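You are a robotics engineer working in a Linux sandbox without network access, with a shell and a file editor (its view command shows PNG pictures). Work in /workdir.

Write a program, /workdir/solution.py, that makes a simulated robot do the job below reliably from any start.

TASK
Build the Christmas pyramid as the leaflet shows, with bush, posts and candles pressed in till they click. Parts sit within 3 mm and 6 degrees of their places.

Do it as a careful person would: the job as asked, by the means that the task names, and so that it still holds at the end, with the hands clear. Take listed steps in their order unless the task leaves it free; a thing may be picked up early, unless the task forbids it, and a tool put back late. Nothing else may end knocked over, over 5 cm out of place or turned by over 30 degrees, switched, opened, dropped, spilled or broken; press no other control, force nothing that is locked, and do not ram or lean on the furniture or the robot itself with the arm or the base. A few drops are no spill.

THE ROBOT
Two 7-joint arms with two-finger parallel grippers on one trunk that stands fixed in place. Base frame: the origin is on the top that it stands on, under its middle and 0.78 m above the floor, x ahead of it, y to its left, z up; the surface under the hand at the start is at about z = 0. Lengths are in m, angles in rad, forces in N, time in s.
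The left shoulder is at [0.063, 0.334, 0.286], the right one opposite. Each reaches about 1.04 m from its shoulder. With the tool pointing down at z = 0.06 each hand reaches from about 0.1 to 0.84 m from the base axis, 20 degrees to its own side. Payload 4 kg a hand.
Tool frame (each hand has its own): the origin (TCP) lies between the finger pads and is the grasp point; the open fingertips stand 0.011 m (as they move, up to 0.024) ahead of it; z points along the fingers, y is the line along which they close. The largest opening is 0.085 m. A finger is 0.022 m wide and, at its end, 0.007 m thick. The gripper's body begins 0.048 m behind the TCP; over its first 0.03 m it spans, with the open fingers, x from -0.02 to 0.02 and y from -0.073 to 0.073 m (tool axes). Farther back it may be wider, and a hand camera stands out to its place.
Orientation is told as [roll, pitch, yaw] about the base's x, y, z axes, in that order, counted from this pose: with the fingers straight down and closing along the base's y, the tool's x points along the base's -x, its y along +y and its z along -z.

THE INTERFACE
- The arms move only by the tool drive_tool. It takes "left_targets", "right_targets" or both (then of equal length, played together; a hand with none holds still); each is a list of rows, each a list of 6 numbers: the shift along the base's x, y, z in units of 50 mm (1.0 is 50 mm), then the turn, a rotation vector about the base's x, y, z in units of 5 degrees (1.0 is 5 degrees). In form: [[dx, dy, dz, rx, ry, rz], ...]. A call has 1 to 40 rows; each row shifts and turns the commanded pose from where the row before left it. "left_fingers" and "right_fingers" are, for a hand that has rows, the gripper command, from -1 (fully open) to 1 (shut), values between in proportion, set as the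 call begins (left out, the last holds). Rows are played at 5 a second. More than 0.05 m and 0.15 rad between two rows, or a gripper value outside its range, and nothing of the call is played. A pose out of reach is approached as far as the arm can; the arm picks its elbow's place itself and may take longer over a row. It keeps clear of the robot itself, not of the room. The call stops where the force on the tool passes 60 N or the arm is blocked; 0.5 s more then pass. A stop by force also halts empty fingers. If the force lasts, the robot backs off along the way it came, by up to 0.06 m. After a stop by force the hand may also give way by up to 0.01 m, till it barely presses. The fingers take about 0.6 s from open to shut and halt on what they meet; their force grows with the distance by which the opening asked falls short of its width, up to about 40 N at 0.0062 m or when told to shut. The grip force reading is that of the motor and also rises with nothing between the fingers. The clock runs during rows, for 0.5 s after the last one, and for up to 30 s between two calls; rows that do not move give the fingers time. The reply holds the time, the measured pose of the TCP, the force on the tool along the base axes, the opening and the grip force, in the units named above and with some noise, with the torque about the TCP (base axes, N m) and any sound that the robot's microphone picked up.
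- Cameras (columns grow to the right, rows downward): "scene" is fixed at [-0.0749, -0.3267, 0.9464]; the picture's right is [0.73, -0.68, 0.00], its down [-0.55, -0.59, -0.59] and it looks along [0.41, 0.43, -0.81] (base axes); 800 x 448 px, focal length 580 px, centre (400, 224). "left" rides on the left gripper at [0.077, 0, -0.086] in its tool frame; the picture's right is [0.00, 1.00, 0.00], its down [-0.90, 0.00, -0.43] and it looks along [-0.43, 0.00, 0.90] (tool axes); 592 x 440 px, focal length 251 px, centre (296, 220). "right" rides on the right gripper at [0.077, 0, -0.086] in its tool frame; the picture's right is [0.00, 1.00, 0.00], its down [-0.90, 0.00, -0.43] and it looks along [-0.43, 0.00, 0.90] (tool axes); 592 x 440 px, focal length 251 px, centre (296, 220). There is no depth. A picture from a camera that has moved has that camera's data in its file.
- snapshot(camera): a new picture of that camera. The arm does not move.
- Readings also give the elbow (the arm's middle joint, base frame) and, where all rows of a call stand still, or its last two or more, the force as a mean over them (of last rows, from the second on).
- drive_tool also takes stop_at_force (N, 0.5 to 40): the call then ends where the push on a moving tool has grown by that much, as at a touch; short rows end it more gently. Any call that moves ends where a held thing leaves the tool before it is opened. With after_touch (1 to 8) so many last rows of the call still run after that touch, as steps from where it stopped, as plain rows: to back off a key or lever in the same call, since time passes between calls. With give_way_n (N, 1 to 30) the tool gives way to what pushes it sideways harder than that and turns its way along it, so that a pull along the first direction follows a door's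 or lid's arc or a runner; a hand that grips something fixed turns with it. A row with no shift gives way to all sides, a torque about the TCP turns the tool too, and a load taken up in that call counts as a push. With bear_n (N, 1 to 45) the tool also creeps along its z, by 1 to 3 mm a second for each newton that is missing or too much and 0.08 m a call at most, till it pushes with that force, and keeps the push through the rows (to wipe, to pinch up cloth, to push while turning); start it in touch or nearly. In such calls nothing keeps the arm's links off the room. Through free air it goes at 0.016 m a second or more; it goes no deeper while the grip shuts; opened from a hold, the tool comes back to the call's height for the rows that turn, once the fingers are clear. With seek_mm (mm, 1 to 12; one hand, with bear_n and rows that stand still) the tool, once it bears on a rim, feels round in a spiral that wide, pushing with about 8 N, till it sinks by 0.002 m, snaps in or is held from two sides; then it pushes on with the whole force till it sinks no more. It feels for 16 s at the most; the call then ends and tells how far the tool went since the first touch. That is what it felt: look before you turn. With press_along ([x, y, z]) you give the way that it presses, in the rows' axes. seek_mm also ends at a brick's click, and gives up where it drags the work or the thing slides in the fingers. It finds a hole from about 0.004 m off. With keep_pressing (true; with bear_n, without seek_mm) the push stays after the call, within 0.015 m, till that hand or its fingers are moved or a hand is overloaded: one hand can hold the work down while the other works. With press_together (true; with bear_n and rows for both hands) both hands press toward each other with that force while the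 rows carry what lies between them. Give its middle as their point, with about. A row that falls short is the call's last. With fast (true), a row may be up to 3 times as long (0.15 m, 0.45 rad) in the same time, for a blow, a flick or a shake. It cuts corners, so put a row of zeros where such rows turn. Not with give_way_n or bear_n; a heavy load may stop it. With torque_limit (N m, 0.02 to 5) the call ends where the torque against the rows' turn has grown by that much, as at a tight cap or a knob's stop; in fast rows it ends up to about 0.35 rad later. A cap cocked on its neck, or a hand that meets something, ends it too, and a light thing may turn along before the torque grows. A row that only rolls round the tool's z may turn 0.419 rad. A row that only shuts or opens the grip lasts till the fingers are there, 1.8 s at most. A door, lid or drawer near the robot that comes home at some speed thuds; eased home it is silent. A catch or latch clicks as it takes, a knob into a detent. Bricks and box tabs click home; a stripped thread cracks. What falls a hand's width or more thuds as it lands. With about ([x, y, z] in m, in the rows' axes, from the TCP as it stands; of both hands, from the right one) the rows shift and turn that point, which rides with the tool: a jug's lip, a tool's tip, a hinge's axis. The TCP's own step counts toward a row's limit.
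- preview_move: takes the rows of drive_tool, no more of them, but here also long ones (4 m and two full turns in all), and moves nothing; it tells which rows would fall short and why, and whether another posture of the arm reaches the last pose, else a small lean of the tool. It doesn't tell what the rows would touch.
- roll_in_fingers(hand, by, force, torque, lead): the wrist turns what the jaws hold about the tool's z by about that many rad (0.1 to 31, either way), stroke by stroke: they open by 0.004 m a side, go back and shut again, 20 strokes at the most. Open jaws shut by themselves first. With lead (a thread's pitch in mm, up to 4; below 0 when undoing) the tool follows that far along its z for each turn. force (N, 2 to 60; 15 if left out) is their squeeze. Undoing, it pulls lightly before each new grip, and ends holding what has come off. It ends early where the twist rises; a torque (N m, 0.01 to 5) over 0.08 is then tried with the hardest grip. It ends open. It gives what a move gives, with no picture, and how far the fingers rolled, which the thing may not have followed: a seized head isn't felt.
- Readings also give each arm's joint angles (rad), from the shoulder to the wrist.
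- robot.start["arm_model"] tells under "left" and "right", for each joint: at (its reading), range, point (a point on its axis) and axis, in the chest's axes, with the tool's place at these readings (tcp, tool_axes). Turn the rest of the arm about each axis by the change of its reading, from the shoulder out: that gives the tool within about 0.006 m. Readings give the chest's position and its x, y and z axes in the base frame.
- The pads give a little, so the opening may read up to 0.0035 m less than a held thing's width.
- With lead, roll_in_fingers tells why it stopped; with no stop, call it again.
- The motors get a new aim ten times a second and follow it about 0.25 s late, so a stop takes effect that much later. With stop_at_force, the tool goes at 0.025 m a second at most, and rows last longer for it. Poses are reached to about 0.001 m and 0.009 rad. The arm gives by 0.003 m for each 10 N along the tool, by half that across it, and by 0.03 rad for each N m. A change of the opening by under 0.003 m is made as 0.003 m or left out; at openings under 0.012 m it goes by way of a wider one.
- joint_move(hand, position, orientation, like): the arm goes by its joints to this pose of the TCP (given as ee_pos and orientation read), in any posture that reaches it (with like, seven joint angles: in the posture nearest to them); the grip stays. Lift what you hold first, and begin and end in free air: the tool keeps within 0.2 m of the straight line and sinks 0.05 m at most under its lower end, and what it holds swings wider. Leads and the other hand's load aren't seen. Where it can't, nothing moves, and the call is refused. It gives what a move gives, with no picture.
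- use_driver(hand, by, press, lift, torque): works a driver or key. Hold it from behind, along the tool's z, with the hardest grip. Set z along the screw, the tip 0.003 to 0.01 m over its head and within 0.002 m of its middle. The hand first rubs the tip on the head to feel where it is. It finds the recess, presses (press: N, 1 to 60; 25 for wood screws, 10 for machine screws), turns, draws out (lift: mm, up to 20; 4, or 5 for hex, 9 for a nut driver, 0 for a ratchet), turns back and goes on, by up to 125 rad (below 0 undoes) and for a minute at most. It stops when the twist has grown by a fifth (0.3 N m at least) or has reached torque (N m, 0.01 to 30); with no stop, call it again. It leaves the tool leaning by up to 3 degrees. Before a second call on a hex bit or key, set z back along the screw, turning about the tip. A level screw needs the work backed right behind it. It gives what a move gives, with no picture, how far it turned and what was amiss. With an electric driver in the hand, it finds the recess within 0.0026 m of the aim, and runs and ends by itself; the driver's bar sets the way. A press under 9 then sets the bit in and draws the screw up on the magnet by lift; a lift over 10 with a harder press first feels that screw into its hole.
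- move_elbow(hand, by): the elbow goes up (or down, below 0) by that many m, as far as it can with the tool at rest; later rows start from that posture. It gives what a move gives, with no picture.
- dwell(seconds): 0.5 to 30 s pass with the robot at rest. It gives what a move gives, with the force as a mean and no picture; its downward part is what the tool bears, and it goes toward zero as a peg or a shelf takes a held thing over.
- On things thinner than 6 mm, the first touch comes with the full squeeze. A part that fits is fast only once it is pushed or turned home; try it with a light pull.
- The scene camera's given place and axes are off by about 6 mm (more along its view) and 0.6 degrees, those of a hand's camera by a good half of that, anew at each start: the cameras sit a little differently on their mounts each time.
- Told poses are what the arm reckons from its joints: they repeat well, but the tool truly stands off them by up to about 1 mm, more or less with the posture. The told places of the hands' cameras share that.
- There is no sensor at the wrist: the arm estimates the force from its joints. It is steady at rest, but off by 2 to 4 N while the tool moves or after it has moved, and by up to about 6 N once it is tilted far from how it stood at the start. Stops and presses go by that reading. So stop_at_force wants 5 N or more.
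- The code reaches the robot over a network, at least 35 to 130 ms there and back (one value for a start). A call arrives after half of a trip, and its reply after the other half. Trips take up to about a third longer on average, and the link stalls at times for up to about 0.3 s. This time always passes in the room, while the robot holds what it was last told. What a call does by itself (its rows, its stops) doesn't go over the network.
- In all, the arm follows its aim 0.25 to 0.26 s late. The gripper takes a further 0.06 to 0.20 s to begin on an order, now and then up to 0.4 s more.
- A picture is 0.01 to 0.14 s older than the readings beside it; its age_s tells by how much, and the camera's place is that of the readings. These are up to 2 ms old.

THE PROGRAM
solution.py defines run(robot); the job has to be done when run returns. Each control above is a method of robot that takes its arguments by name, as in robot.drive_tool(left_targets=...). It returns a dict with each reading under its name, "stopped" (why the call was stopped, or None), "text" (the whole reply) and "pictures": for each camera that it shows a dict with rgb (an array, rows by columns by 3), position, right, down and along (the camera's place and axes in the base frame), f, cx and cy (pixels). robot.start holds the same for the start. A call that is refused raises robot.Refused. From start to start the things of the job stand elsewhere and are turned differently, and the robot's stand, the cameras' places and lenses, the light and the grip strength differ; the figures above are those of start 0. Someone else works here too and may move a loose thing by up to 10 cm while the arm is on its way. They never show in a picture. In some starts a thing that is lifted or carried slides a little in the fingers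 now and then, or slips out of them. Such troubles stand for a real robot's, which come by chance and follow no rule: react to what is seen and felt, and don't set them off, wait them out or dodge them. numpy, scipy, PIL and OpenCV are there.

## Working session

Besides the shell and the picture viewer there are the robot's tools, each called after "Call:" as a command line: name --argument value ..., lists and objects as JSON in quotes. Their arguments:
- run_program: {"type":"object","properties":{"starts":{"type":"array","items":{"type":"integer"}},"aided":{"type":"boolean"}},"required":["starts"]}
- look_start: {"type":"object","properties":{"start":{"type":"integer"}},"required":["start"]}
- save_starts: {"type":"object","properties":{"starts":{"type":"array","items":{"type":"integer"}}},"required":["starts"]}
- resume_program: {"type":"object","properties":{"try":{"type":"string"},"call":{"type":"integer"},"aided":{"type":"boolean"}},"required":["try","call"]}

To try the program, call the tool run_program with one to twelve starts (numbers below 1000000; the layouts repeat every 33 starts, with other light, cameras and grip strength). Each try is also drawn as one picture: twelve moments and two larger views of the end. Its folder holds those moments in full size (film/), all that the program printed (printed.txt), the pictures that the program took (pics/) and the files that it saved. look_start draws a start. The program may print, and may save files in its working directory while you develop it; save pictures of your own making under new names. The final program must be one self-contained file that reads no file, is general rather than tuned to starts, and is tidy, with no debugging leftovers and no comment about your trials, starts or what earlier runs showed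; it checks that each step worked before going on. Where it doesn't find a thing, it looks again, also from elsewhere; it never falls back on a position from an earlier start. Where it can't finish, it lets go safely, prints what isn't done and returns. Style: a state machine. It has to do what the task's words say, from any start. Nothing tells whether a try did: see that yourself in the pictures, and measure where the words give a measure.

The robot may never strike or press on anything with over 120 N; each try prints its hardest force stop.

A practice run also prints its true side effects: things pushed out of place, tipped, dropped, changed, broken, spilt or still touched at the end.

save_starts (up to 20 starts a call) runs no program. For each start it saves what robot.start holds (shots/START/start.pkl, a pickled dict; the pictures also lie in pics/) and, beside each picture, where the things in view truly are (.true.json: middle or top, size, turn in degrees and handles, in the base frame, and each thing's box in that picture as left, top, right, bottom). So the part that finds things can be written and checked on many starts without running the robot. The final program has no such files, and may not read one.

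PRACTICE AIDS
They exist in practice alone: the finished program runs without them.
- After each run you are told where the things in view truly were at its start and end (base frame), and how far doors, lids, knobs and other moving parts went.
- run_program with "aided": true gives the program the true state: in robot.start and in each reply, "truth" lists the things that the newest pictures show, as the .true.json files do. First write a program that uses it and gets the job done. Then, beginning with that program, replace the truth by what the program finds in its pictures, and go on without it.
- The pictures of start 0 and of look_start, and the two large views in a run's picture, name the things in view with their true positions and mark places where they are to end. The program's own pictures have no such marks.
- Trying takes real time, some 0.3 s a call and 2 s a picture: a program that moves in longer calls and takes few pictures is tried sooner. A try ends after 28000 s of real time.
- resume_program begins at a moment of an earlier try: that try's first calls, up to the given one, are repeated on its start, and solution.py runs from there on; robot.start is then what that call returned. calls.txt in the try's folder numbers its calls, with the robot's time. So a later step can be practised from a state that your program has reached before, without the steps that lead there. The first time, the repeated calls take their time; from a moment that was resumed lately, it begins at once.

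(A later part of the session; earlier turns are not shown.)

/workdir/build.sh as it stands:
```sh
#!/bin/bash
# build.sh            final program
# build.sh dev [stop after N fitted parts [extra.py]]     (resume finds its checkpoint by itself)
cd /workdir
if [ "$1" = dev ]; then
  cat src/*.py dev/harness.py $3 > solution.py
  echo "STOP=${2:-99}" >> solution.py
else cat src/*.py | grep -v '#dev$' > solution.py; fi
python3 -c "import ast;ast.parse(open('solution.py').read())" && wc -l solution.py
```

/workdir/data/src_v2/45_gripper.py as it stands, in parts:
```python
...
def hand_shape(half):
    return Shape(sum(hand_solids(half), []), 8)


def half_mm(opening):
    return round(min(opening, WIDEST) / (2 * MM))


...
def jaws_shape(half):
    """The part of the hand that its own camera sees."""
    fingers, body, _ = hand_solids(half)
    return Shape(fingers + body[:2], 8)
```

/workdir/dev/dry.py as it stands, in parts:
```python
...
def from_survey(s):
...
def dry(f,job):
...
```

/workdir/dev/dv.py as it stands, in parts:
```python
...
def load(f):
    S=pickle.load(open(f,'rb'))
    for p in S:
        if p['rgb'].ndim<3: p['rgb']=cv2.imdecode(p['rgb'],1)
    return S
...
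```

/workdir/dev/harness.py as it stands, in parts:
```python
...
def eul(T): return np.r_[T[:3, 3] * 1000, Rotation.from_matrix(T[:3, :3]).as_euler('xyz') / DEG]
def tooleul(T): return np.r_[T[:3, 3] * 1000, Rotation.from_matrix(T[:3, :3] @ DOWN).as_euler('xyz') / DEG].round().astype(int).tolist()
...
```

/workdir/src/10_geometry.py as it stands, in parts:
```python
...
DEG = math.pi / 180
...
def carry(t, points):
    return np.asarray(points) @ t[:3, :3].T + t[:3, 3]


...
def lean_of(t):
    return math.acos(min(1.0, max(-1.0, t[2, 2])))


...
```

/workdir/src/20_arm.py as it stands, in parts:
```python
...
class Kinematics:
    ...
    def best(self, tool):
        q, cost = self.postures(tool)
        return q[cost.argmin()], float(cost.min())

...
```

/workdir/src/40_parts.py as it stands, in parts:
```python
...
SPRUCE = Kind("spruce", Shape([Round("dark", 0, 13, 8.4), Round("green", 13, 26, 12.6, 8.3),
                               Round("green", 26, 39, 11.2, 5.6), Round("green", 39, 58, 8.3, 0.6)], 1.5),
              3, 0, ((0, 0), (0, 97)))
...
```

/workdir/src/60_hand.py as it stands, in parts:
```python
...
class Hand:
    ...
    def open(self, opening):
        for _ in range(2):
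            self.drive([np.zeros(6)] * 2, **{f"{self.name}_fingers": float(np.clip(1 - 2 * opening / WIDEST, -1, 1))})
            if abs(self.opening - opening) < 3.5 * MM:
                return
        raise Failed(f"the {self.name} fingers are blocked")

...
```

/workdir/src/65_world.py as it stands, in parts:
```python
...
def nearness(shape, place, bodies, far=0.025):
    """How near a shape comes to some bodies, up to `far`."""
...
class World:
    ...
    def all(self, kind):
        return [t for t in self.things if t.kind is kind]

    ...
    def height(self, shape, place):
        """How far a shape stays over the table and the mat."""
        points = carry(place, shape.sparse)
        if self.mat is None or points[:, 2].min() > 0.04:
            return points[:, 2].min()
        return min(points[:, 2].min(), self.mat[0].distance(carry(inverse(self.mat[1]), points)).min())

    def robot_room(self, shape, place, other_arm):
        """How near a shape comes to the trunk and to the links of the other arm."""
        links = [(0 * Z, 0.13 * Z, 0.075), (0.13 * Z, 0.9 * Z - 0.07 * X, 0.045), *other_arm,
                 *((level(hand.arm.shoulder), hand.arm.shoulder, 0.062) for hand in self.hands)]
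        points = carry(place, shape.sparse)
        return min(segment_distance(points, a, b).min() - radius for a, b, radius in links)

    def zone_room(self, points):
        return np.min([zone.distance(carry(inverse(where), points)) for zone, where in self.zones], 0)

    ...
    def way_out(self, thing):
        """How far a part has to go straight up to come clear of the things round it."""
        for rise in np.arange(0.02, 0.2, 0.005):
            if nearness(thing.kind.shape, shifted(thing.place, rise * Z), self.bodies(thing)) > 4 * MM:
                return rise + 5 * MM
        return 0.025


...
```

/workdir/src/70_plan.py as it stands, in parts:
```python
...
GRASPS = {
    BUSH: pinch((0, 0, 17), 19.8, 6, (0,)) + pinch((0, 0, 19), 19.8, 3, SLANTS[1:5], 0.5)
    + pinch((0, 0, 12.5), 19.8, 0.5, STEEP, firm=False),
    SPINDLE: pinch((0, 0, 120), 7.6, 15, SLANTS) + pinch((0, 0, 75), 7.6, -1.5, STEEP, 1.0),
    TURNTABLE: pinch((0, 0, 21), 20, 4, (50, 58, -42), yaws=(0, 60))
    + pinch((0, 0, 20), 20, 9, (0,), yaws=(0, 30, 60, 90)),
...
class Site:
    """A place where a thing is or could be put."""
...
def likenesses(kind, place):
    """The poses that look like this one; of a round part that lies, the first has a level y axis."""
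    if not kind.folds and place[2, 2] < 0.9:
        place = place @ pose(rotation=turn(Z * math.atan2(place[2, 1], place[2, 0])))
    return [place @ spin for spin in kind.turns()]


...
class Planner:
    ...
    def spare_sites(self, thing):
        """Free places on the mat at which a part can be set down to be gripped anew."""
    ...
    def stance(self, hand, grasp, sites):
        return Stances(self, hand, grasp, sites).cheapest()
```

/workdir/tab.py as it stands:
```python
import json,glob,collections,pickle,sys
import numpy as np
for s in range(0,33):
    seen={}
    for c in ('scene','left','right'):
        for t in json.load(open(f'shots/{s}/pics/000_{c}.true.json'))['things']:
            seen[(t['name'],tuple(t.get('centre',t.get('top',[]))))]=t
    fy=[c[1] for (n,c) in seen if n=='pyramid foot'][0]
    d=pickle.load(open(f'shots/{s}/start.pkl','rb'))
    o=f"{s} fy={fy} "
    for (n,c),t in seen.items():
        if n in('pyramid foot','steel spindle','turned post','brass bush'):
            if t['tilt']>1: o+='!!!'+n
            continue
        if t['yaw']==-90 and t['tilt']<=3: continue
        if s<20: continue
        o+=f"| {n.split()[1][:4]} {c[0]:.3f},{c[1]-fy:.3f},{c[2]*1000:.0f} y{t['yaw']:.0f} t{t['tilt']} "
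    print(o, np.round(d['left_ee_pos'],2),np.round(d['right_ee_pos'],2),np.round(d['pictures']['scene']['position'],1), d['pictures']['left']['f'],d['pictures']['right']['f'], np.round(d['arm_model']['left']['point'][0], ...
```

```bash
cd /workdir; sed -n 1,280p src/80_job.py
```

```text
# ---------------------------------------------------------------- the job

class State(enum.Enum):
    SURVEY = enum.auto()        # look over the whole table
    SEARCH = enum.auto()        # look round one spot
    FIND = enum.auto()          # bring the list of parts up to date from those pictures
    CHOOSE = enum.auto()        # plan the leaflet's next step
    FLATTEN = enum.auto()       # lay a vane that lies on its blade's edge flat
    APPROACH = enum.auto()      # hover over the part and measure it
    GRASP = enum.auto()
    ALIGN = enum.auto()         # carry it over its seat and measure both, with the other hand looking on
    INSERT = enum.auto()
    SET_DOWN = enum.auto()      # put it on the mat, to be gripped anew
    RELEASE = enum.auto()
    CHECK = enum.auto()         # see that it sits in its seat
    PRESS = enum.auto()         # press on a part that has not clicked yet
    SQUARE = enum.auto()        # turn the turntable or the hub back to where the leaflet has it
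    INSPECT = enum.auto()       # look round the finished pyramid
    RECOVER = enum.auto()
    FINISH = enum.auto()
    END = enum.auto()


SURVEY_SPOTS = [(0.23, 0.57, 0), (0.40, 0.52, 10), (0.40, 0.32, 10), (0.40, 0.10, 10), (0.25, 0.08, 0)]
HOPS = np.concatenate([[0 * X], 1.1 * MM * circle(8)[[0, 4, 2, 6, 1, 5, 3, 7]], 2.1 * MM * circle(12)])
HOVER = 0.02    # the height over its seat's mouth at which a part is measured
MOST_MISHAPS, MOST_SEARCHES, MOST_FLATTENINGS = 40, 4, 12


class Job:
    def __init__(self, robot):
        self.link = Link(robot)
        self.hands = [Hand(self.link, name) for name in HANDS]
        self.hands[0].other, self.hands[1].other = self.hands[::-1]
        self.world = World(self.hands)
        self.planner = Planner(self.world)
        self.hand = self.hands[0]       # the one that works; the other is parked or looks on
        self.watched = False
        self.plan = self.part = None
        self.stance = None              # while the fingers are round a part
        self.views, self.box, self.spot = [], None, None
        self.mishaps, self.mirages = [], []
        self.surveys = self.searches = self.tries = self.squarings = self.flattenings = 0
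        self.inspected = self.quitting = False

    def run(self, state=State.SURVEY):
        while state is not State.END:
            checkpoint(self, state)  #dev
            try:
                state = getattr(self, "on_" + state.name.lower())()
            except Failed as trouble:
                print(f"{state.name.lower()}: {trouble}")
                log('FAILED', state.name, trouble)  #dev
                self.mishaps.append(state)
                self.quitting |= len(self.mishaps) >= MOST_MISHAPS
                state = State.RECOVER if len(self.mishaps) < MOST_MISHAPS + 3 else State.FINISH

    # ------------------------------------------------------------ moving and looking

    def park(self, hand):
        self.watched = False
        if gap(hand.tool, hand.parking)[0] > 0.02:
            go(self.world, hand, hand.parking)

    def use(self, hand):
        self.park(hand.other)
        self.hand = hand

    def look_from(self, tools):
        views = []
        for tool in tools:
            try:
                go(self.world, self.hand, tool)
            except NoWay as trouble:
                log('skipped view', trouble)  #dev
                continue
            views.append(self.hand.look())
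        return views

    def look_round(self, point, distance, stride):
        self.use(self.hand)
        if len(ring(self.world, self.hand, point, distance)) < 5:
            self.use(min(self.hands, key=lambda hand: math.dist(hand.arm.shoulder, point)))
        self.views = self.look_from(ring(self.world, self.hand, point, distance)[::stride])
        self.box, self.spot = around(point, 0.2), None

    def calibrate_camera(self):
        foot, mount = self.world.first(FOOT), self.hand.mount
        views = self.look_from(ring(self.world, self.hand, foot.middle, 0.35))
        if len(views) < 4:
            raise Failed("too few views of the foot")
        foot.place = calibrate(mount, views, FOOT.shape, foot.place)
        spots = carry(foot.place, 0.04 * circle(40) + 0.02 * Z)
        colours = np.concatenate([view.lookup(view.rgb, view.project(spots)) for view in views])
        mount.cast[:2] = np.median(tones(colours), 0)[:2] - FOOT_TONE
        mount.known = True
        log('calibrated', self.hand.name, len(views), eul(mount.error), eul(foot.place), mount.cast, min(refine(FOOT.shape, foot.place, [v], [.001] * 6, slacks=(1, 1, .8)).score for v in views))  #dev

    def call_onlooker(self):
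        """Brings the other hand to where it sees the held part from the side."""
        seated = self.goal() @ inverse(self.hand.grip)
        for tool in side_views(self.world, self.hand, [seated, shifted(seated, BACK * self.plan.put.away)])[:4]:
            try:
                travel(self.world, self.hand.other, tool)
            except NoWay as trouble:
                log('no side view', trouble)  #dev
                continue
            self.watched = True
            log('onlooker', tooleul(tool), detail=True)  #dev
            return

    def side_view(self):
        """The onlooker's picture, in a list that is empty if there is no onlooker."""
        views = [self.hand.other.look()] if self.watched else []
        for view in views:
            register(self.world, view)
        return views

    def track_host(self, views):
        """Measures the spindle or the rotor that the held part is to go on."""
        world, kind = self.world, self.part.kind
        host = SPINDLE if kind in THREADED else STEPS[kind].parent
        if host is SPINDLE:
            return track_spindle(world, views)
        return host is FOOT or track_rotor(world, world.first(host), views)

    # ------------------------------------------------------------ fitting a part

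    def goal(self):
        """The seat's pose, turned as the plan has the part go in."""
        kind, put = self.part.kind, self.plan.put
        place = self.world.first(STEPS[kind].parent).place @ STEPS[kind].seats[put.site.seat]
        if not kind.folds:
            return spun_like(place, put.place)
        return min(likenesses(kind, place), key=lambda like: gap(like, put.place)[1])

    def off_plan(self):
        """Whether the hand would stand elsewhere at the seat than where it is known to have room."""
        return not np.less(gap(self.goal() @ inverse(self.hand.grip), self.plan.put.tool), (6 * MM, 4.5 * DEG)).all()

    def replan(self, to_seat=True):
        """Finds a way to put the part as it is now held into a seat, or else on the mat."""
        self.use(self.hand)
        planner, grasp = self.planner, replace(self.plan.grasp, tool=inverse(self.hand.grip))
        choices = [planner.spare_sites, planner.seats][:1 + grasp.firm][::-1 if to_seat else 1]
        put = next(filter(None, (planner.stance(self.hand, grasp, sites(self.part)) for sites in choices)), None)
        if not put:
            raise Failed(f"no place to put the {self.part.kind.name}")
        self.plan = Plan(self.hand, grasp, self.plan.take, put)
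        log('REPLAN', put.site.seat, put.cost, tooleul(put.tool))  #dev
        return State.SET_DOWN if put.site.seat is None else State.ALIGN

    def steer(self, place):
        """Brings the held part's lower end to a pose more finely than the arm's own steps."""
        hand, tilt = self.hand, np.zeros(3)
        hand.move(place @ inverse(hand.grip), 0.06)
        for _ in range(3):
            miss = level(place[:3, 3] - hand.held[:3, 3])
            log('  miss', miss * 1000, detail=True)  #dev
            if np.linalg.norm(miss) < 0.4 * MM:
                break
            lever = hand.held[2, 3] - hand.tool[2, 3]
            spin = np.cross(Z, miss) / lever
            if np.linalg.norm(miss) > 0.7 * MM or np.linalg.norm(tilt + spin) > 1.6 * DEG or abs(lever) > 0.07:
                hand.step(miss)
            else:
                hand.step(np.zeros(3), spin)
                tilt += spin

    def work_in(self, way, spare=2 * MM):
        """Lowers the held part by a vector, or to within `spare` of that; where it stands on a rim, it tries beside."""
        hand, down = self.hand, unit(way)
        end, last = hand.tool[:3, 3] + way, HOPS[0]
        for hop in HOPS[:21 if self.tries else 9]:
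            if hop.any():
                hand.drive([np.r_[-2.5 * MM * down, 0, 0, 0], np.r_[hop - last, 0, 0, 0]])
            hand.sink(down, (end - hand.tool[:3, 3]) @ down)
            log('  in', np.linalg.norm(way) * 1000, 'hop', hop[:2] * 1000, 'left', (end - hand.tool[:3, 3]) @ down * 1000, 'off', (hand.held[:3, 3] - self.goal()[:3, 3]) * 1000, detail=not hop.any() and (end - hand.tool[:3, 3]) @ down < spare)  #dev
            if (end - hand.tool[:3, 3]) @ down < spare or self.link.clicked:
                return
            if not hop.any(): show('blocked', hand.look(), [(self.part.kind.shape, hand.held)], (), hand.held[:3, 3]); log('  truth', truth_of(self.link, self.part))  #dev
            last = hop
        raise Failed(f"the {self.part.kind.name} does not go in")

    def thread(self, goal):
        """Passes the held part over the spindle's tip and shoulder."""
        spindle = self.world.first(SPINDLE).place
        self.steer(pose(carry(spindle, (TIP + 3 * MM) * Z), goal[:3, :3]))
        self.work_in(-11 * MM * spindle[:3, 2])
        self.work_in(-(TIP - SHOULDER - 3 * MM) * spindle[:3, 2])

    def reach_in(self, stance, tool):
        self.hand.move(shifted(tool, 0.03 * stance.away))
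        self.stance = stance
        self.hand.move(tool, 0.05, stop_at_force=12)

    def let_go(self):
        stance, self.stance, self.hand.load = self.stance, None, None
        self.hand.open(stance.opening)
        self.hand.move(shifted(self.hand.tool, BACK * stance.away), 0.06)

    def poise(self):
        """Brings the shut fingertips to where the plan has them."""
        take = self.plan.take
        self.use(self.plan.hand)
        go(self.world, self.hand, shifted(take.tool, BACK * take.away))
        self.hand.shut()
        self.hand.move(take.tool, 0.05, stop_at_force=12)

    def count_as_fitted(self):
        part, step = self.part, STEPS[self.part.kind]
        part.parent, part.seat = self.world.first(step.parent), self.plan.put.site.seat
        part.place = step.resting(part.parent, part.seat)
        if part.kind in (TURNTABLE, HUB):
            part.place = spun_like(part.place, self.hand.tool @ self.hand.grip)
        part.fast = step.clicks and self.link.clicked

    def askew(self):
        """By how much the part's full rotor is turned from where the leaflet has it."""
        rotor = self.part.parent
        if rotor.kind not in THREADED or len(self.world.fitted(self.part.kind)) < self.part.kind.count:
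            return 0.0
        wanted = self.world.first(FOOT).place @ STEPS[rotor.kind].seats[0]
        return wrap(yaw_of(rotor.place) - yaw_of(wanted), 2 * math.pi / rotor.kind.folds)

    def undone(self):
        """The parts that are not known to be home, in the leaflet's order."""
        home = {kind: sum(t.fast or not step.clicks for t in self.world.fitted(kind)) for kind, step in STEPS.items()}
        return [kind for kind in STEPS for _ in range(kind.count - home[kind])]

    # ------------------------------------------------------------ states

    def on_survey(self):
        world, self.views = self.world, []
        aside, yaw = (0.04 * math.sin(2.1 * self.surveys) * (X + Y), math.pi + 0.4 * math.sin(1.3 * self.surveys))
        self.surveys += 1
        for hand in sorted(self.hands, key=lambda hand: hand is not self.hand):
            self.use(hand)
            self.views += self.look_from([pose(aside + (x, y * hand.side, 0.3), tool_turn(yaw, pitch * DEG))
                                          for x, y, pitch in SURVEY_SPOTS])
            if not world.first(FOOT):
                fits = search(FOOT, self.views, (0.2, 0.55, -0.3, 0.35), world)
                log('foot', [f.score for f in fits[:2]])  #dev
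                if fits and fits[0].score > 0.2:
                    world.add(FOOT, min(likenesses(FOOT, fits[0].place), key=lambda place: abs(yaw_of(place))))
            if world.first(FOOT) and not hand.mount.known:
                self.calibrate_camera()
        if not all(hand.mount.known for hand in self.hands):
            raise Failed("the foot has not been seen by both hands")
        foot = world.first(FOOT).place
        if not world.mat:
            world.furnish(find_mat(self.views, foot))
        self.box, self.spot = (0.03, 0.62, foot[1, 3] - 0.55, foot[1, 3] + 0.6), None
        return State.FIND

    def on_search(self):
        self.look_round(self.spot, 0.3, 2)
        return State.FIND

    def on_inspect(self):
        self.inspected = True
        self.look_round(self.world.first(FOOT).middle + 0.1 * Z, 0.3, 1)
        return State.FIND

    def on_find(self):
        world = self.world
        review_fitted(world, self.views)
        review_loose(world, [t for t in world.things if not t.parent and t.kind is not FOOT], self.views)
        leads = find_missing(world, self.views, self.box, self.mirages)
        self.views = []
        if not any(world.missing(kind) for kind in STEPS):
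            return State.CHOOSE
        self.searches += 1
        if self.searches <= MOST_SEARCHES:
            self.spot = next(iter(leads + [t.middle for t in world.things if t.doubted]), None)
            return State.SEARCH if self.spot is not None and self.searches % 2 else State.SURVEY
        for thing in world.things:
            if thing.doubted:
```

```bash
cd /workdir; sed -n 281,540p src/80_job.py; cat dev/harness.py; cat dev/dry.py
```

```text
                print(f"a {thing.kind.name} went into its seat but could not be seen there")
                thing.doubted = False
        return State.CHOOSE

    def on_choose(self):
        world, undone = self.world, self.undone()
        if self.quitting or not undone:
            return State.FINISH if self.quitting or self.inspected else State.INSPECT
        kind = undone[0]
        self.part = next((t for t in world.fitted(kind) if STEPS[kind].clicks and not t.fast), None)
        if self.part:
            return State.PRESS
        loose = world.loose(kind)
        if not loose:
            return State.SURVEY if self.searches <= MOST_SEARCHES else State.FINISH
        for vane in filter(lies_on_edge, loose if kind is VANE and self.flattenings < MOST_FLATTENINGS else ()):
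            self.part, self.plan = vane, self.planner.poke(vane, blade_edges(vane)[1] + 8 * MM * Z, (0, 20, 35), self.hand)
            if self.plan:
                return State.FLATTEN
        in_the_way = [t for t in loose if np.linalg.norm(level(t.middle - world.first(FOOT).middle)) < 0.11]
        self.plan = self.planner.next_move(in_the_way[:1] or loose, self.hand)
        if not self.plan:
            self.spot = loose[self.searches % len(loose)].middle
            self.searches += 1
            print(f"no way to take a {kind.name} to its place")
            return State.SEARCH if self.searches <= MOST_SEARCHES else State.FINISH
        self.part, self.tries = self.plan.take.site.thing, 0
        p = self.plan; log('PLAN', kind.name, p.hand.name, 'seat', p.put.site.seat, 'cost', p.take.cost, p.put.cost, 'grasp', tooleul(p.grasp.tool), 'take', tooleul(p.take.tool), round(p.take.opening * 1000), 'put', tooleul(p.put.tool), round(p.put.opening * 1000))  #dev
        return State.APPROACH

    def on_flatten(self):
        self.flattenings += 1
        self.poise()
        hand, (low, high) = self.hand, blade_edges(self.part)
        width, outward = math.dist(low, high), unit(level(high - low))
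        angles = np.linspace(math.asin((high - low)[2] / width), 3.5 * MM / width, 14)
        arc = [low + width * (math.cos(angle) * outward + math.sin(angle) * Z) - 2 * MM * outward for angle in angles]
        log('FLATTEN', hand.name, tooleul(hand.tool), eul(self.part.place), truth_of(self.link, self.part))  #dev
        self.spot = self.part.middle
        self.world.remove(self.part)
        hand.follow([shifted(hand.tool, point - self.plan.grasp.point) for point in arc])
        hand.step(BACK * Z)
        return State.SEARCH

    def on_approach(self):
        world, take, part = self.world, self.plan.take, self.part
        self.use(self.plan.hand)
        self.hand.open(take.opening)
        point, place, views = carry(take.place, self.plan.grasp.point), take.place, []
        for side_view in (True, False):
            hover = shifted(place @ self.plan.grasp.tool, BACK * take.away)
            if side_view:
                views = self.look_from(viewpoints(world, self.hand, hover, point, [part], 1))
            else:
                go(world, self.hand, hover)
                views.append(self.hand.look())
            if not views:
                continue
            fit = locate(part.kind, place, views, world, occluders(world, part))
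            log('close', fit.score, fit.count, 'moved', eul(inverse(take.place) @ fit.place), truth_of(self.link, Thing(part.kind, fit.place)), detail=fit.score > 0.55)  #dev
            show('close', views[-1], [(part.kind.shape, fit.place)], occluders(world, part))  #dev
            if fit.score < (0.3 if side_view else 0.38):
                self.spot = part.middle
                self.mirages.append((part.kind, part.place))
                world.remove(part)
                raise Failed(f"the {part.kind.name} is not where it was")
            if fit.score > 0.5 or not side_view:
                part.place = place = fit.place if part.kind.folds else spun_like(fit.place, take.place)
        near = [t for t in world.things if not t.parent and t.kind is not FOOT and t is not part and math.dist(t.middle, point) < 0.08]
        review_loose(world, near, views)
        if not np.less(gap(place @ self.plan.grasp.tool, take.tool), (5 * MM, 7 * DEG)).all():
            log('replanning', gap(place @ self.plan.grasp.tool, take.tool))  #dev
            self.planner.failures.append((self.hand, take.tool))
            return State.CHOOSE
        return State.GRASP

    def on_grasp(self):
        hand, part, grasp = self.hand, self.part, self.plan.grasp
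        tool = part.place @ grasp.tool
        lack = 1 * MM - self.world.height(jaws_shape(half_mm(grasp.width)), tool)
        self.reach_in(self.plan.take, shifted(tool, max(0.0, lack) * Z))
        off = inverse(tool) @ hand.tool
        hand.shut()
        log('grasped', hand.opening * 1000, 'of', grasp.width * 1000, eul(off), hand.reading('wrist_force'), detail=True)  #dev
        if abs(hand.opening - grasp.width + 0.5 * MM) > 3.5 * MM:
            raise Failed(f"the fingers missed the {part.kind.name}")
        hand.grip = inverse(grasp.tool @ pose(off[:3, 3] * (1, 0, 1), turn(rotvec(off) * Y)))
        hand.load, self.stance = part, None
        hand.step(self.world.way_out(part) * Z, speed=0.06)
        return State.SET_DOWN if self.plan.put.site.seat is None else State.ALIGN

    def on_align(self):
        world, hand, kind = self.world, self.hand, self.part.kind
        step = STEPS[kind]

        def above(height):
            return self.goal() @ pose((step.depth + height) * Z) @ inverse(hand.grip)

        hosts = world.all(step.parent) + world.all(BUSH) + world.all(SPINDLE) * (kind in THREADED)
        tools = viewpoints(world, hand, above(HOVER), carry(self.goal(), step.depth * Z), hosts, 1 + (self.tries > 0))
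        views = self.look_from(tools) or self.look_from([above(HOVER + 0.04)])
        if views and not track_foot(world, views):
            views += self.look_from(ring(world, hand, world.first(FOOT).middle, 0.4)[::3])
            track_foot(world, views)
        if self.off_plan():
            return self.replan()
        go(world, hand, above(HOVER))
        views.append(hand.look())
        if not track_foot(world, views):
            raise Failed("the foot is not seen")
        if self.off_plan():
            return self.replan()
        self.call_onlooker()
        side = self.side_view()
        if not self.track_host(views + side):
            raise Failed(f"the {kind.name}'s seat is not seen")
        fit = fit_grip(world, hand, views[-1:] + side, self.plan.grasp.point)
        for v in views[-1:] + side: show('grip', v, [(kind.shape, fit.place)], occluders(world, self.part))  #dev
        if not side: log('UNWATCHED', fit.score)  #dev
        if fit.score < 0.35:
            raise Failed(f"the {kind.name} is not seen in the fingers")
        hand.grip = inverse(hand.tool) @ fit.place
        self.part.place = fit.place
        return self.replan() if self.off_plan() else State.INSERT

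    def on_insert(self):
        hand, kind, goal = self.hand, self.part.kind, self.goal()
        step, axis, self.link.clicked = STEPS[kind], goal[:3, 2], False
        if kind in (TURNTABLE, BEAM):
            self.thread(goal)
        if kind is not TURNTABLE:
            self.steer(goal @ pose((0.018 if kind is BEAM else step.depth + 3 * MM) * Z))
        way = goal[:3, 3] - 1.5 * MM * axis - hand.held[:3, 3]
        self.work_in(way if kind is TURNTABLE else way @ axis * axis, 1.5 * MM + min(0.45 * step.depth, 5 * MM))
        if step.clicks and not self.link.clicked:
            hand.sink(-axis, 0.02, force=28 if hand.tool[2, 2] < -0.95 else 16)
            log('  pressed', self.link.clicked, (hand.held[:3, 3] - goal[:3, 3]) * 1000, detail=self.link.clicked)  #dev
        return State.RELEASE

    def on_set_down(self):
        hand, put = self.hand, self.plan.put
        go(self.world, hand, shifted(put.place, 0.025 * Z) @ inverse(hand.grip))
        hand.move(shifted(put.place, 0.015 * Z) @ inverse(hand.grip), 0.05, stop_at_force=12)
        hand.sink(-Z, 0.016, force=3)
        self.part.place, self.stance = put.place, put
        self.let_go()
        return State.CHOOSE

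    def on_release(self):
        self.count_as_fitted()
        self.plan.put.tool, self.stance = inverse(self.part.parent.place) @ self.hand.tool, self.plan.put
        self.searches, self.squarings, self.inspected = 0, 0, False
        self.let_go()
        self.part.fast &= self.link.clicked
        return State.CHECK

    def on_check(self):
        world, part = self.world, self.part
        views = [self.hand.look(), *self.side_view()]
        for again in (False, True):
            if again:
                views += self.look_from(viewpoints(world, self.hand, self.hand.tool, part.middle, [part], 2))
            if part.parent.kind in THREADED:
                track_rotor(world, part.parent, views)
            if in_seat(world, part, views) or part.fast:
                log('FITTED', part.kind.name, part.seat, truth_of(self.link, part), 'askew', self.askew() / DEG)  #dev
                return State.SQUARE if abs(self.askew()) > 3 * DEG and self.squarings < 2 else State.CHOOSE
        part.doubted, self.spot = True, part.middle
        raise Failed(f"the {part.kind.name} is not seen in its seat")

    def on_press(self):
        part = self.part
        top = carry(part.place, part.kind.shape.skin[:, 2].max() * Z)
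        self.plan = self.planner.poke(part, top + 6 * MM * Z, (0,), self.hand)
        if self.plan:
            self.poise()
            self.link.clicked = False
            self.hand.sink(-Z, 0.034, force=46)
            log('  top press', self.link.clicked, (self.hand.tool[:3, 3] - self.plan.take.tool[:3, 3]) * 1000)  #dev
            part.fast = self.link.clicked
            self.hand.move(shifted(self.plan.take.tool, 0.03 * Z))
        if not part.fast:
            part.parent = part.seat = None
            raise Failed(f"the {part.kind.name} did not click")
        part.place = STEPS[part.kind].resting(part.parent, part.seat)
        return State.CHOOSE

    def on_square(self):
        world, hand, rotor, put = self.world, self.hand, self.part.parent, self.plan.put
        self.squarings += 1
        angle, centre, tool = -self.askew(), rotor.place[:3, 3], rotor.place @ put.tool
        turns = [np.r_[0, 0, 0, angle * share * Z] for share in np.linspace(0, 1, 2 + int(abs(angle) / (2.5 * DEG)))]
        tools, shape = [nudge(tool, by, centre) for by in turns], hand_shape(half_mm(put.opening))
        fixed = [t.body for t in world.things if t is not rotor and t.parent is not rotor]
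        log('SQUARE', angle / DEG)  #dev
        if any(hand.arm.nearest(t, hand.joints) is None or nearness(shape, t, fixed) < 2 * MM
               or world.zone_room(carry(t, shape.sparse)).min() < 0 for t in tools):
            return State.CHOOSE
        go(world, hand, shifted(tool, BACK * put.away))
        self.reach_in(put, tool)
        hand.shut()
        hand.follow(tools[1:])
        world.shift(rotor, nudge(rotor.place, turns[-1], centre))
        self.let_go()
        return State.CHECK

    def on_recover(self):
        world, hand, failed = self.world, self.hand, self.mishaps[-1]
        if not world.mat:
            return State.FINISH if self.quitting or self.surveys > MOST_SEARCHES else State.SURVEY
        if hand.has_lost_load:
            hand.load, self.spot = None, level(self.part.middle)
            if failed is State.INSERT:
                self.count_as_fitted()
                self.part.doubted = True
            else:
                world.remove(self.part)
            hand.step(BACK * Z, speed=0.06)
        if hand.load:
            self.tries += 1
            if self.tries > 1:
                self.planner.failures.append((hand, self.plan.put.tool))
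            hand.step(world.way_out(self.part) * Z, speed=0.05)
            return self.replan(self.tries < 4 and not self.quitting)
        if self.stance:
            self.let_go()
        elif world.room(hand, hand.tool) < 1 * MM:
            hand.step(0.03 * Z, speed=0.05)
        if failed in (State.APPROACH, State.GRASP) and self.spot is None:
            self.planner.failures.append((self.plan.hand, self.plan.take.tool))
        return State.CHOOSE if self.spot is None or self.quitting else State.SEARCH

    def on_finish(self):
        hand, undone = self.hand, self.undone()
        try:
            if hand.load and not hand.has_lost_load:
                hand.sink(-Z, self.world.height(*hand.load.body), force=3)
                hand.load = None
                hand.open(hand.opening + 0.012)
                hand.step(BACK * Z, speed=0.06)
            hand.load = None
            self.park(hand)
            self.park(hand.other)
        except Failed as trouble:
            print(f"finish: {trouble}")
        print("not done: " + ", ".join(kind.name for kind in undone) if undone else "the pyramid is built")
        return State.END


def run(robot):
    Job(robot).run()


# ======== development harness
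import glob, os, pickle, time, traceback
np.set_printoptions(precision=2, suppress=True, linewidth=250)
DEV = dict(calls=0, t=0, pics=0, t0=time.time())
def fmt(a):
    if isinstance(a, (float, np.floating)): return '%.2f' % a
    if isinstance(a, np.ndarray): return '[' + ' '.join(('%.2f' if abs(a).max() < 3 else '%.1f') % x for x in a.ravel()) + ']'
    if isinstance(a, (list, tuple)): return '(' + ' '.join(map(fmt, a)) + ')'
    return str(a)
def log(*a, detail=False):
    with open('log.txt', 'a') as f: f.write('%d/%d %s' % (DEV['calls'], DEV['t'], '~' * bool(detail)) + ' '.join(map(fmt, a)) + '\n')
def eul(T): return np.r_[T[:3, 3] * 1000, Rotation.from_matrix(T[:3, :3]).as_euler('xyz') / DEG]
def tooleul(T): return np.r_[T[:3, 3] * 1000, Rotation.from_matrix(T[:3, :3] @ DOWN).as_euler('xyz') / DEG].round().astype(int).tolist()
def show(tag, v, items, others=(), c=None, size=360):
    sh, T = items[-1]; half = max(0.035, min(sh.radius * 1.15, 0.09)) if c is None else 0.045
    c = carry(T, sh.middle) if c is None else c
    uv = v.project(c); s = size / (2 * half * v.focal / max(0.03, carry(inverse(v.camera), c)[2])); org = uv - size / 2 / s
    im = cv2.warpAffine(v.rgb, np.array([[s, 0, -s * org[0]], [0, s, -s * org[1]]]), (size, size), flags=cv2.INTER_CUBIC)
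    for sh, T in items:
        for q in (v.project(carry(T, v.contour(sh, T, [o for o in others if o[0] is not sh or o[1] is not T])[0])) - org) * s:
            if 0 < q.min() and q.max() < size: cv2.circle(im, tuple((q * 8).round().astype(int)), 6, (0, 255, 255), -1, cv2.LINE_AA, 3)
    DEV['pics'] += 1; name = '%04d_%03d_%s' % (DEV['calls'], DEV['pics'] % 1000, tag)
    cv2.putText(im, name, (3, 12), 0, 0.45, (255, 255, 0), 1)
    os.makedirs('o', exist_ok=True); cv2.imwrite('o/' + name + '.jpg', im[..., ::-1])
def truth_of(link, thing):
    T = [t for t in link.readings.get('truth') or [] if thing.kind.name in t['name']]
    if not T or thing.kind.name == 'vane holder': return ''
    t = min(T, key=lambda t: np.linalg.norm(thing.middle - t['centre']))
    return ('truth', (t['centre'] - thing.middle) * 1000, t['yaw'], t['tilt'])
def named():
    d = {k: v for k, v in globals().items() if isinstance(v, Kind)}
    d.update({k + '.shape': v.shape for k, v in list(d.items())})
    d.update({'step%d' % i: s for i, s in enumerate(STEPS.values())})
    d.update({k: v for k, v in globals().items() if isinstance(v, type) and v.__module__ == Kind.__module__})
    d.update({'State.' + s.name: s for s in State})
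    return d
def checkpoint(job, state):
    if state.name not in ('CHOOSE', 'INSERT', 'ALIGN', 'FIND', 'RECOVER') or DEV.get('last') == DEV['calls']: return
    DEV['last'] = DEV['calls']
    ids = {id(v): k for k, v in named().items()}; ids[id(job.link)] = 'link'
    class P(pickle.Pickler):
        def persistent_id(s, o): return ids.get(id(o))
        def reducer_override(s, o):
            if id(type(o)) in ids and not isinstance(o, (type, enum.Enum)): return object.__new__, (type(o),), o.__dict__
            return NotImplemented
    os.makedirs('ck', exist_ok=True); views = job.views
    with open('ck/%d.pkl' % DEV['calls'], 'wb') as f: job.saved = {k: v for k, v in job.link.readings.items() if k != 'pictures'}; P(f).dump((job, state))
    r = job.link.readings
    with open('ck/index.txt', 'a') as f: f.write(' '.join(map(str, [DEV['calls'], r['t'], *r['left_joint angles'], *r['right_joint angles']])) + '\n')
    log('--', state.name, 'cpu %.0f real %.0f' % (time.process_time(), time.time() - DEV['t0']), detail=True)
    if state.name == 'CHOOSE' and sum(bool(t.parent) for t in job.world.things) >= STOP: raise Stop()
class Stop(BaseException): pass
def restore(path, link):
    d = named(); d['link'] = link
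    class U(pickle.Unpickler):
        def persistent_load(s, k): return d.get(k, Link)
    return U(open(path, 'rb')).load()
_call = Link.call
def call(self, control, **a):
    try: r = _call(self, control, **a)
    except Failed as e: log('REFUSED', e); raise
    DEV['calls'] += 1; DEV['t'] = self.readings['t']
    if r.get('stopped') or r.get('heard'): log('  !', control, r.get('stopped'), r.get('heard'), detail=not r.get('stopped') and r.get('heard') == 'snap')
    return r
Link.call = call
def run(robot):
    try:
        if robot.start['t'] > 0:
            r = robot.start; key = np.r_[r['t'], r['left_joint angles'], r['right_joint angles']]
            found = [(np.abs((row[1:] - key) * np.r_[0.01, np.ones(14)]).sum(), os.path.dirname(f), int(row[0])) for f in glob.glob('/workdir/runs/*/ck/index.txt') for row in np.loadtxt(f, ndmin=2)]
            d, folder, n = min(found); log('resume', d * 1000, folder, n)
            link = Link(robot); job, state = restore('%s/%d.pkl' % (folder, n), link); DEV['calls'] = n
            if 'experiment' in globals(): return experiment(job, state)
            job.run(state)
        else: Job(robot).run()
    except Stop: pass
    except Exception:
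        log(traceback.format_exc()); print(traceback.format_exc()[-300:])
    print('cpu %.0f real %.0f' % (time.process_time(), time.time() - DEV['t0']))
# dry run of the state machine with perfect (stubbed) perception: python3 dev/dry.py survey:2 | 014_start7:ck
exec(open('/workdir/dev/off.py').read())
VERB='-v' in sys.argv
def log(*a,detail=False):
    if a[0] in ('PLAN','FAILED','REPLAN','detour','FLATTEN','UNWATCHED','no side view','skipped view','SQUARE','replanning') and (VERB or a[0]!='PLAN' or a[4] is None or a[6]+a[7]>5): print('%.0f'%time.process_time(),' '.join(map(fmt,a))[:170])
def show(*a,**k): pass
def checkpoint(*a): pass
def from_survey(s):
    f=Fake(s); job=Job(f); cache=f'/workdir/data/world_{s}.pkl'
    if not os.path.exists(cache):
        S=pickle.load(open(f'/workdir/data/survey_{s}.pkl','rb')); H={h.name:h for h in job.hands}
        for h,e in pickle.load(open(f'/workdir/data/mount_{s}.pkl','rb')).items(): H[h].mount.error=e
        for p in S:
            if p['rgb'].ndim<3: p['rgb']=cv2.imdecode(p['rgb'],1)
        V=[View(p,H[p['hand']].mount,p['width']) for p in S if p['tag']=='s']
        F=min(likenesses(FOOT,search(FOOT,V,(.2,.55,-.3,.3),job.world)[0].place),key=lambda p:abs(yaw_of(p)))
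        w=job.world; w.add(FOOT,F); w.furnish(find_mat(V,F)); find_missing(w,V,(0.03,0.62,F[1,3]-.55,F[1,3]+.6),[])
        dump_world(w,cache)
    load_world(job.world,cache)
    for t in job.world.things: t.place=shifted(t.place,max(0,-job.world.height(*t.body))*Z)
    return f,job
def dump_world(w,cache): pickle.dump(([(t.kind.name,t.place) for t in w.things],[(sh.solids[0].__dict__,p) for sh,p in w.stands],w.mat[0].solids[0].outline,w.mat[1]),open(cache,'wb'))
def load_world(w,cache):
    things,stands,outline,mp=pickle.load(open(cache,'rb')); K={k.name:k for k in [FOOT,VANE_HOLDER,*STEPS]}
    w.things=[Thing(K[n],p) for n,p in things]
    w.stands=[(Shape([next(r for r in STANDS.values() if r.z1==d['z1'])]),p) for d,p in stands]
    w.furnish((Shape([Prism('mat',outline[:,:2]/MM,-20,0)],50),mp))
def dry(f,job):
    global register,locate,review_loose,track_foot,track_spindle,track_rotor,in_seat,fit_grip,review_fitted,find_missing
    saved=find_missing
    class V:
        def __init__(s,t): s.tool=t
    Hand.look=lambda s:V(s.tool)
    locate=lambda kind,start,*a:Fit(start,.8,200)
    review_loose=register=review_fitted=lambda *a:None
    track_foot=track_spindle=track_rotor=in_seat=lambda *a:True
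    def find_missing(w,*a):
        if w.missing(VANE):
            p=job.part.place; m=carry(p,VANE.shape.middle); w.add(VANE,laid(VANE.shape,rest_turn(math.atan2(p[1,0],p[0,0])+.1,-32,11),np.r_[m[:2],w.floor(m,VANE)]))
            t=w.things[-1]; t.place=shifted(t.place,-w.height(*t.body)*Z)
        return []
    fit_grip=lambda w,h,v,p:Fit(h.held,.8,100)
    def shut(s): f.r[s.name+'_grip_width']=job.link.readings[s.name+'_grip_width']=job.plan.grasp.width if job.stance else 0
    Hand.shut=shut
    sink=Hand.sink
    def sink2(s,d,way,force=4):
        if force>10: s.link.clicked=True
        else: sink(s,d,way,force)
    Hand.sink=sink2
    for h in job.hands:
        h.mount.known=True; T=pose((0.30,0.63*h.side,0.33),tool_turn(math.pi+0.5*h.side)); f.put(h.name,T,h.arm.best(T)[0])
    job.link.readings.update(f.r); job.hand=job.hands[1]; t0=time.process_time()
    job.run(State.CHOOSE); print('sim %.0f cpu %.0f calls %d'%(f.t,time.process_time()-t0,DEV['calls']))
if __name__=='__main__': dry(*from_survey(int(sys.argv[1])))
```

```bash
cd /workdir; ./build.sh dev; cat dev/off.py; cat lg.sh; (timeout 500 python3 dev/dry.py 5 > v/dry5.txt 2>&1 &  timeout 500 python3 dev/dry.py 2 > v/dry2.txt 2>&1; wait); tail -30 v/dry5.txt; echo ----; tail -30 v/dry2.txt
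```

```text
2413 solution.py
# offline: load the dev build and a checkpoint.  from dev.off import *
import sys,os
sys.argv=sys.argv
exec(compile(open('/workdir/solution.py').read(),'solution.py','exec'))
exec(open('/workdir/dev/fake.py').read())
def log(*a,detail=False): print(' '.join(map(fmt,a)))
def ck(run,n):
    start=int(run.split('start')[1])%33; f=Fake(start); link=Link(f)
    job,state=restore(f'/workdir/runs/{run}/ck/{n}.pkl',link)
    if hasattr(job,'saved'): f.r.update(job.saved)
    else:
        row=[r for r in np.loadtxt(f'/workdir/runs/{run}/ck/index.txt',ndmin=2) if r[0]==n][0]
        for h,q in zip(job.hands,(row[2:9],row[9:16])): f.put(h.name,h.arm.forward(q)[2],q)
    link.readings.update(f.r); return job,state
import json
def pic(run,name):
    p=json.load(open(f'/workdir/runs/{run}/pics/{name}.json')); p['rgb']=cv2.imread(f'/workdir/runs/{run}/pics/{name}.png')[...,::-1].copy(); return p
def mont(ims,cols,out='/workdir/v/a.jpg'):
    ims=list(ims)
    while len(ims)%cols: ims.append(ims[0]*0)
    cv2.imwrite(out,np.vstack([np.hstack(ims[i:i+cols]) for i in range(0,len(ims),cols)])[...,::-1])
def zoom(v,items,c,half,size=300,others=()):
    uv=v.project(c); s=size/(2*half*v.focal/carry(inverse(v.camera),c)[2]); org=uv-size/2/s
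    im=cv2.warpAffine(v.rgb,np.array([[s,0,-s*org[0]],[0,s,-s*org[1]]]),(size,size),flags=cv2.INTER_CUBIC)
    for sh,T in items:
        for q in (v.project(carry(T,v.contour(sh,T,others)[0]))-org)*s: cv2.circle(im,tuple((q*8).round().astype(int)),6,(0,255,255),-1,cv2.LINE_AA,3)
    return im
#!/bin/bash
# lg.sh run [from-call] [to-call] [all] : compact log ('all' = with detail lines)
sed 's/stopped in row [0-9]* ([a-z]* hand): //; s/; the commanded pose.*//; s/ None//g; s/-0\.00/0/g; s/0\.00/0/g; s/-0\.0\([] ]\)/0\1/g; s/, / /g' /workdir/runs/$1/log.txt | awk -F/ -v n=${2:-0} -v m=${3:-99999} '!(($1+0<n || $1+0>m) && $1 ~ /^[0-9]+$/)' | { if [ -n "$4" ]; then cat; else grep -v '^[0-9/]* ~'; fi; } | cut -c1-${W:-170}
no way to take a spruce to its place
no way to take a spruce to its place
no way to take a spruce to its place
no way to take a spruce to its place
no way to take a spruce to its place
not done: spruce, post, post, beam, candle, candle, candle, candle, hub, vane, vane, vane, vane, vane, vane
sim 315 cpu 26 calls 154
----
7 no side view the left hand has no clear way
7 no side view the left hand has no clear way
26 UNWATCHED 0.80
29 no side view the right hand has no clear way
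29 no side view the right hand has no clear way
36 FLATTEN right (309 348 62 0 20 -67) [335.5 420.9 3.5 -56.0 -3.2 -107.8] 
48 no side view the right hand has no clear way
48 no side view the right hand has no clear way
the pyramid is built
sim 880 cpu 49 calls 488
```

```bash
cd /workdir; cat v/d5.py; cat dev/fake.py; python3 tab.py 2>/dev/null | head -5; python3 - <<'E'
import json
for s in (5,6,32):
    for cam in ('scene',):
        import glob
        for f in glob.glob(f'/workdir/shots/{s}/pics/*{cam}*.true.json'):
            T=json.load(open(f))
            T=T if isinstance(T,list) else T.get('things',T)
            for t in T:
                if 'spruce' in t['name'] or 'foot' in t['name']: print(s,{k:t[k] for k in t if k!='box'})
E
```

```text
__name__='x'
exec(open('/workdir/dev/dry.py').read())
import collections
def why(w,hand,g,t,place):
    tool=place@g.tool
    if tool[2,2]>-.35: return 'slant'
    if w.height(jaws_shape(half_mm(g.width)),tool)<.0012: return 'tips%.0f'%(w.height(jaws_shape(half_mm(g.width)),tool)*1000)
    sh=hand_shape(half_mm(g.width+.006))
    if min(w.height(hand_shape(half_mm(g.width)),tool),w.height(sh,tool))<.0012: return 'table'
    if hand.arm.best(tool)[1]>8: return 'ik'
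    if w.robot_room(sh,tool,hand.other.parked_links)<.004: return 'robot'
    if w.zone_room(carry(tool,sh.sparse)).min()<.0015: return 'zone'
    for o in w.things:
        if o is not t and nearness(sh,tool,[o.body])<.0015: return o.kind.name
    return 'ok'
f,job=from_survey(5); w=job.world
for t in w.all(SPRUCE):
    if lean_of(t.place)>6*DEG:
        print(eul(t.place),lean_of(t.place)/DEG,w.height(*t.body))
        for g in GRASPS[SPRUCE][7:]:
            print(tooleul(g.tool),[dict(collections.Counter(x for p in likenesses(t.kind,t.place) if (x:=why(w,h,g,t,p)) not in('slant',))) for h in job.hands[1:]])
import pickle
class Fake:
    """kinematic stand-in for the robot, for planner tests"""
    class Refused(Exception): pass
    def __init__(s,n=2):
        s.start=pickle.load(open(f'/workdir/shots/{n}/start.pkl','rb')); s.r=dict(s.start); s.t=0
        s.k={h:Kinematics(s.start['arm_model'][h],np.array(s.start['chest position'])) for h in HANDS}
    def put(s,h,T,q):
        s.r[h+'_ee_pos']=T[:3,3]; s.r[h+'_orientation']=Rotation.from_matrix(T[:3,:3]@DOWN).as_euler('xyz'); s.r[h+'_joint angles']=q; s.r['t']=s.t; s.r['stopped']=None
        return s.r
    def joint_move(s,hand,position,orientation,like):
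        s.t+=.7+abs(np.array(like)-s.r[hand+'_joint angles']).max()/.35
        return s.put(hand,pose(position,Rotation.from_euler('xyz',orientation).as_matrix()@DOWN),np.array(like))
    def drive_tool(s,**a):
        h='left' if 'left_targets' in a else 'right'; d=np.sum(a[h+'_targets'],0); s.t+=.5+.2*len(a[h+'_targets'])
        T=pose(s.r[h+'_ee_pos']+d[:3]*.05,turn(d[3:]*5*DEG)@Rotation.from_euler('xyz',s.r[h+'_orientation']).as_matrix()@DOWN)
        if h+'_fingers' in a: s.r[h+'_grip_width']=.085*(1-a[h+'_fingers'])/2
        q=s.k[h].nearest(T,np.array(s.r[h+'_joint angles']))
        return s.put(h,T,q if q is not None else s.r[h+'_joint angles'])
0 fy=0.12  [0.49 0.4  0.26] [ 0.45 -0.07  0.35] [-0.1 -0.3  0.9] 250.6 250.6 [ 0.06   0.33  -0.128] [0.0, -0.0001, 0.2858]
1 fy=-0.08  [0.54 0.07 0.33] [ 0.46 -0.3   0.35] [-0.1 -0.5  1. ] 250.6 250.6 [ 0.06   0.33  -0.128] [0.0002, 0.0, 0.2859]
2 fy=-0.08  [0.45 0.1  0.32] [ 0.46 -0.29  0.29] [-0.1 -0.4  0.9] 250.6 250.6 [ 0.06   0.33  -0.128] [0.0001, -0.0, 0.2859]
3 fy=0.12  [0.44 0.32 0.32] [ 0.46 -0.02  0.25] [-0.  -0.   1.1] 250.6 250.6 [ 0.06   0.33  -0.128] 
4 fy=-0.08  [0.45 0.09 0.3 ] [ 0.47 -0.28  0.3 ] [-0.  -0.9  0.5] 250.6 250.6 [ 0.06   0.33  -0.128] 
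5 {'name': 'pyramid foot', 'centre': [0.36, 0.12, 0.025], 'size': [0.22, 0.22, 0.031], 'yaw': -90.0, 'tilt': 0, 'foot_top_z': [0.009, 0.04]}
5 {'name': 'turned spruce', 'centre': [0.402, -0.032, 0.038], 'size': [0.026, 0.026, 0.058], 'yaw': -90.0, 'tilt': 0, 'foot_top_z': [0.009, 0.067]}
5 {'name': 'turned spruce', 'centre': [0.402, -0.084, 0.038], 'size': [0.026, 0.026, 0.058], 'yaw': -90.0, 'tilt': 0, 'foot_top_z': [0.009, 0.067]}
5 {'name': 'turned spruce', 'centre': [0.554, -0.193, 0.011], 'size': [0.026, 0.026, 0.058], 'yaw': 83.0, 'tilt': 97, 'foot_top_z': [-0.01, 0.033]}
6 {'name': 'pyramid foot', 'centre': [0.36, -0.08, 0.025], 'size': [0.22, 0.22, 0.031], 'yaw': -90.0, 'tilt': 0, 'foot_top_z': [0.009, 0.04]}
6 {'name': 'turned spruce', 'centre': [0.402, -0.232, 0.038], 'size': [0.026, 0.026, 0.058], 'yaw': -90.0, 'tilt': 0, 'foot_top_z': [0.009, 0.067]}
6 {'name': 'turned spruce', 'centre': [0.402, -0.284, 0.038], 'size': [0.026, 0.026, 0.058], 'yaw': -90.0, 'tilt': 0, 'foot_top_z': [0.009, 0.067]}
6 {'name': 'turned spruce', 'centre': [0.264, -0.527, 0.011], 'size': [0.026, 0.026, 0.058], 'yaw': -151.0, 'tilt': 97, 'foot_top_z': [-0.01, 0.032]}
32 {'name': 'pyramid foot', 'centre': [0.36, -0.08, 0.025], 'size': [0.22, 0.22, 0.031], 'yaw': -90.0, 'tilt': 0, 'foot_top_z': [0.009, 0.04]}
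32 {'name': 'turned spruce', 'centre': [0.402, -0.232, 0.038], 'size': [0.026, 0.026, 0.058], 'yaw': -90.0, 'tilt': 0, 'foot_top_z': [0.009, 0.067]}
32 {'name': 'turned spruce', 'centre': [0.375, -0.279, 0.038], 'size': [0.026, 0.026, 0.058], 'yaw': -37.0, 'tilt': 0, 'foot_top_z': [0.009, 0.067]}
32 {'name': 'turned spruce', 'centre': [0.552, -0.458, 0.011], 'size': [0.026, 0.026, 0.058], 'yaw': 126.0, 'tilt': 97, 'foot_top_z': [-0.007, 0.029]}
```

```bash
cd /workdir; cat dev/sub.py; cat > v/d5.py <<'E'
__name__='x'
exec(open('/workdir/dev/dry.py').read())
import collections
def why(w,hand,g,t,place):
    tool=place@g.tool
    if tool[2,2]>-.35: return 'slant'
    if w.height(jaws_shape(half_mm(g.width)),tool)<.0012: return 'tips%.0f'%(w.height(jaws_shape(half_mm(g.width)),tool)*1000)
    sh=hand_shape(half_mm(g.width+.006))
    if min(w.height(hand_shape(half_mm(g.width)),tool),w.height(sh,tool))<.0012: return 'table'
    if hand.arm.best(tool)[1]>8: return 'ik'
    if w.robot_room(sh,tool,hand.other.parked_links)<.004: return 'robot'
    if w.zone_room(carry(tool,sh.sparse)).min()<.0015: return 'zone'
    for o in w.things:
        if o is not t and nearness(sh,tool,[o.body])<.0015: return o.kind.name
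    return 'ok'
f,job=from_survey(5); w=job.world
for t in w.all(SPRUCE):
    if lean_of(t.place)>6*DEG:
        print(eul(t.place),lean_of(t.place)/DEG,w.height(*t.body), t.place[:3,2])
        for g in GRASPS[SPRUCE][9:]:
            print(tooleul(g.tool),[dict(collections.Counter(x for p in likenesses(t.kind,t.place) if (x:=why(w,h,g,t,p)) not in('slant',))) for h in job.hands[1:]])
            take=Site(t,t.place,w.way_out(t))
            st=job.planner.stance(job.hands[1],g,[take]); print('   take',st and st.cost)
            sp=job.planner.spare_sites(t)
            st=job.planner.stance(job.hands[1],g,sp); print('   put',st and (st.cost,eul(st.site.place)))
E
python3 v/d5.py
```

```text
def sub(f,a,b,n=1):
    p='/workdir/src/'+f; s=open(p).read(); assert s.count(a)>=1,(f,a); assert n==0 or s.count(a)==n,(f,a,s.count(a)); open(p,'w').write(s.replace(a,b))
def cut(f,a,b,new):
    "replace from the start of a up to (not including) b"
    p='/workdir/src/'+f; s=open(p).read(); i=s.index(a); j=len(s) if b is None else s.index(b,i); open(p,'w').write(s[:i]+new+s[j:])
[ 525.67 -192.59   15.08  139.34   80.64  138.68] 97.08828433275217 0.0008215335243598985 [ 0.99 -0.   -0.12]
[16, 0, 40, 0, 48, 0] [{'ik': 1, 'tips-3': 2, 'tips-6': 2, 'tips-8': 2}]
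   take None
   put (np.float64(1.094686833725377), array([223.29,   3.62,   9.87,   0.  ,   0.  ,   0.  ]))
[-16, 0, 40, 0, -48, 0] [{'tips-8': 2, 'tips-6': 2, 'tips-3': 2, 'ik': 1}]
   take None
   put (np.float64(1.1503571311422414), array([ 243.29, -216.38,    9.87,    0.  ,    0.  ,    0.  ]))
[18, 0, 38, 0, 55, 0] [{'ik': 1, 'tips-2': 2, 'tips-5': 2, 'tips-8': 2}]
   take None
   put (np.float64(1.4161356751414649), array([363.29, 283.62,   9.87,   0.  ,   0.  ,   0.  ]))
[-18, 0, 38, 0, -55, 0] [{'tips-8': 2, 'tips-5': 2, 'tips-2': 2, 'ik': 1}]
   take None
   put (np.float64(1.289028187915404), array([ 243.29, -216.38,    9.87,    0.  ,    0.  ,    0.  ]))
[19, 0, 36, 0, 62, 0] [{'ok': 1, 'tips-1': 2, 'tips-5': 2, 'tips-7': 2, 'tips-16': 2}]
   take None
   put (np.float64(1.986629581707556), array([363.29, 283.62,   9.87,   0.  ,   0.  ,   0.  ]))
[-19, 0, 36, 0, -62, 0] [{'tips-16': 2, 'tips-7': 2, 'tips-5': 2, 'tips-1': 2, 'ok': 1}]
   take None
   put (np.float64(2.34468139745423), array([243.29, 223.62,   9.87,   0.  ,   0.  ,   0.  ]))
```

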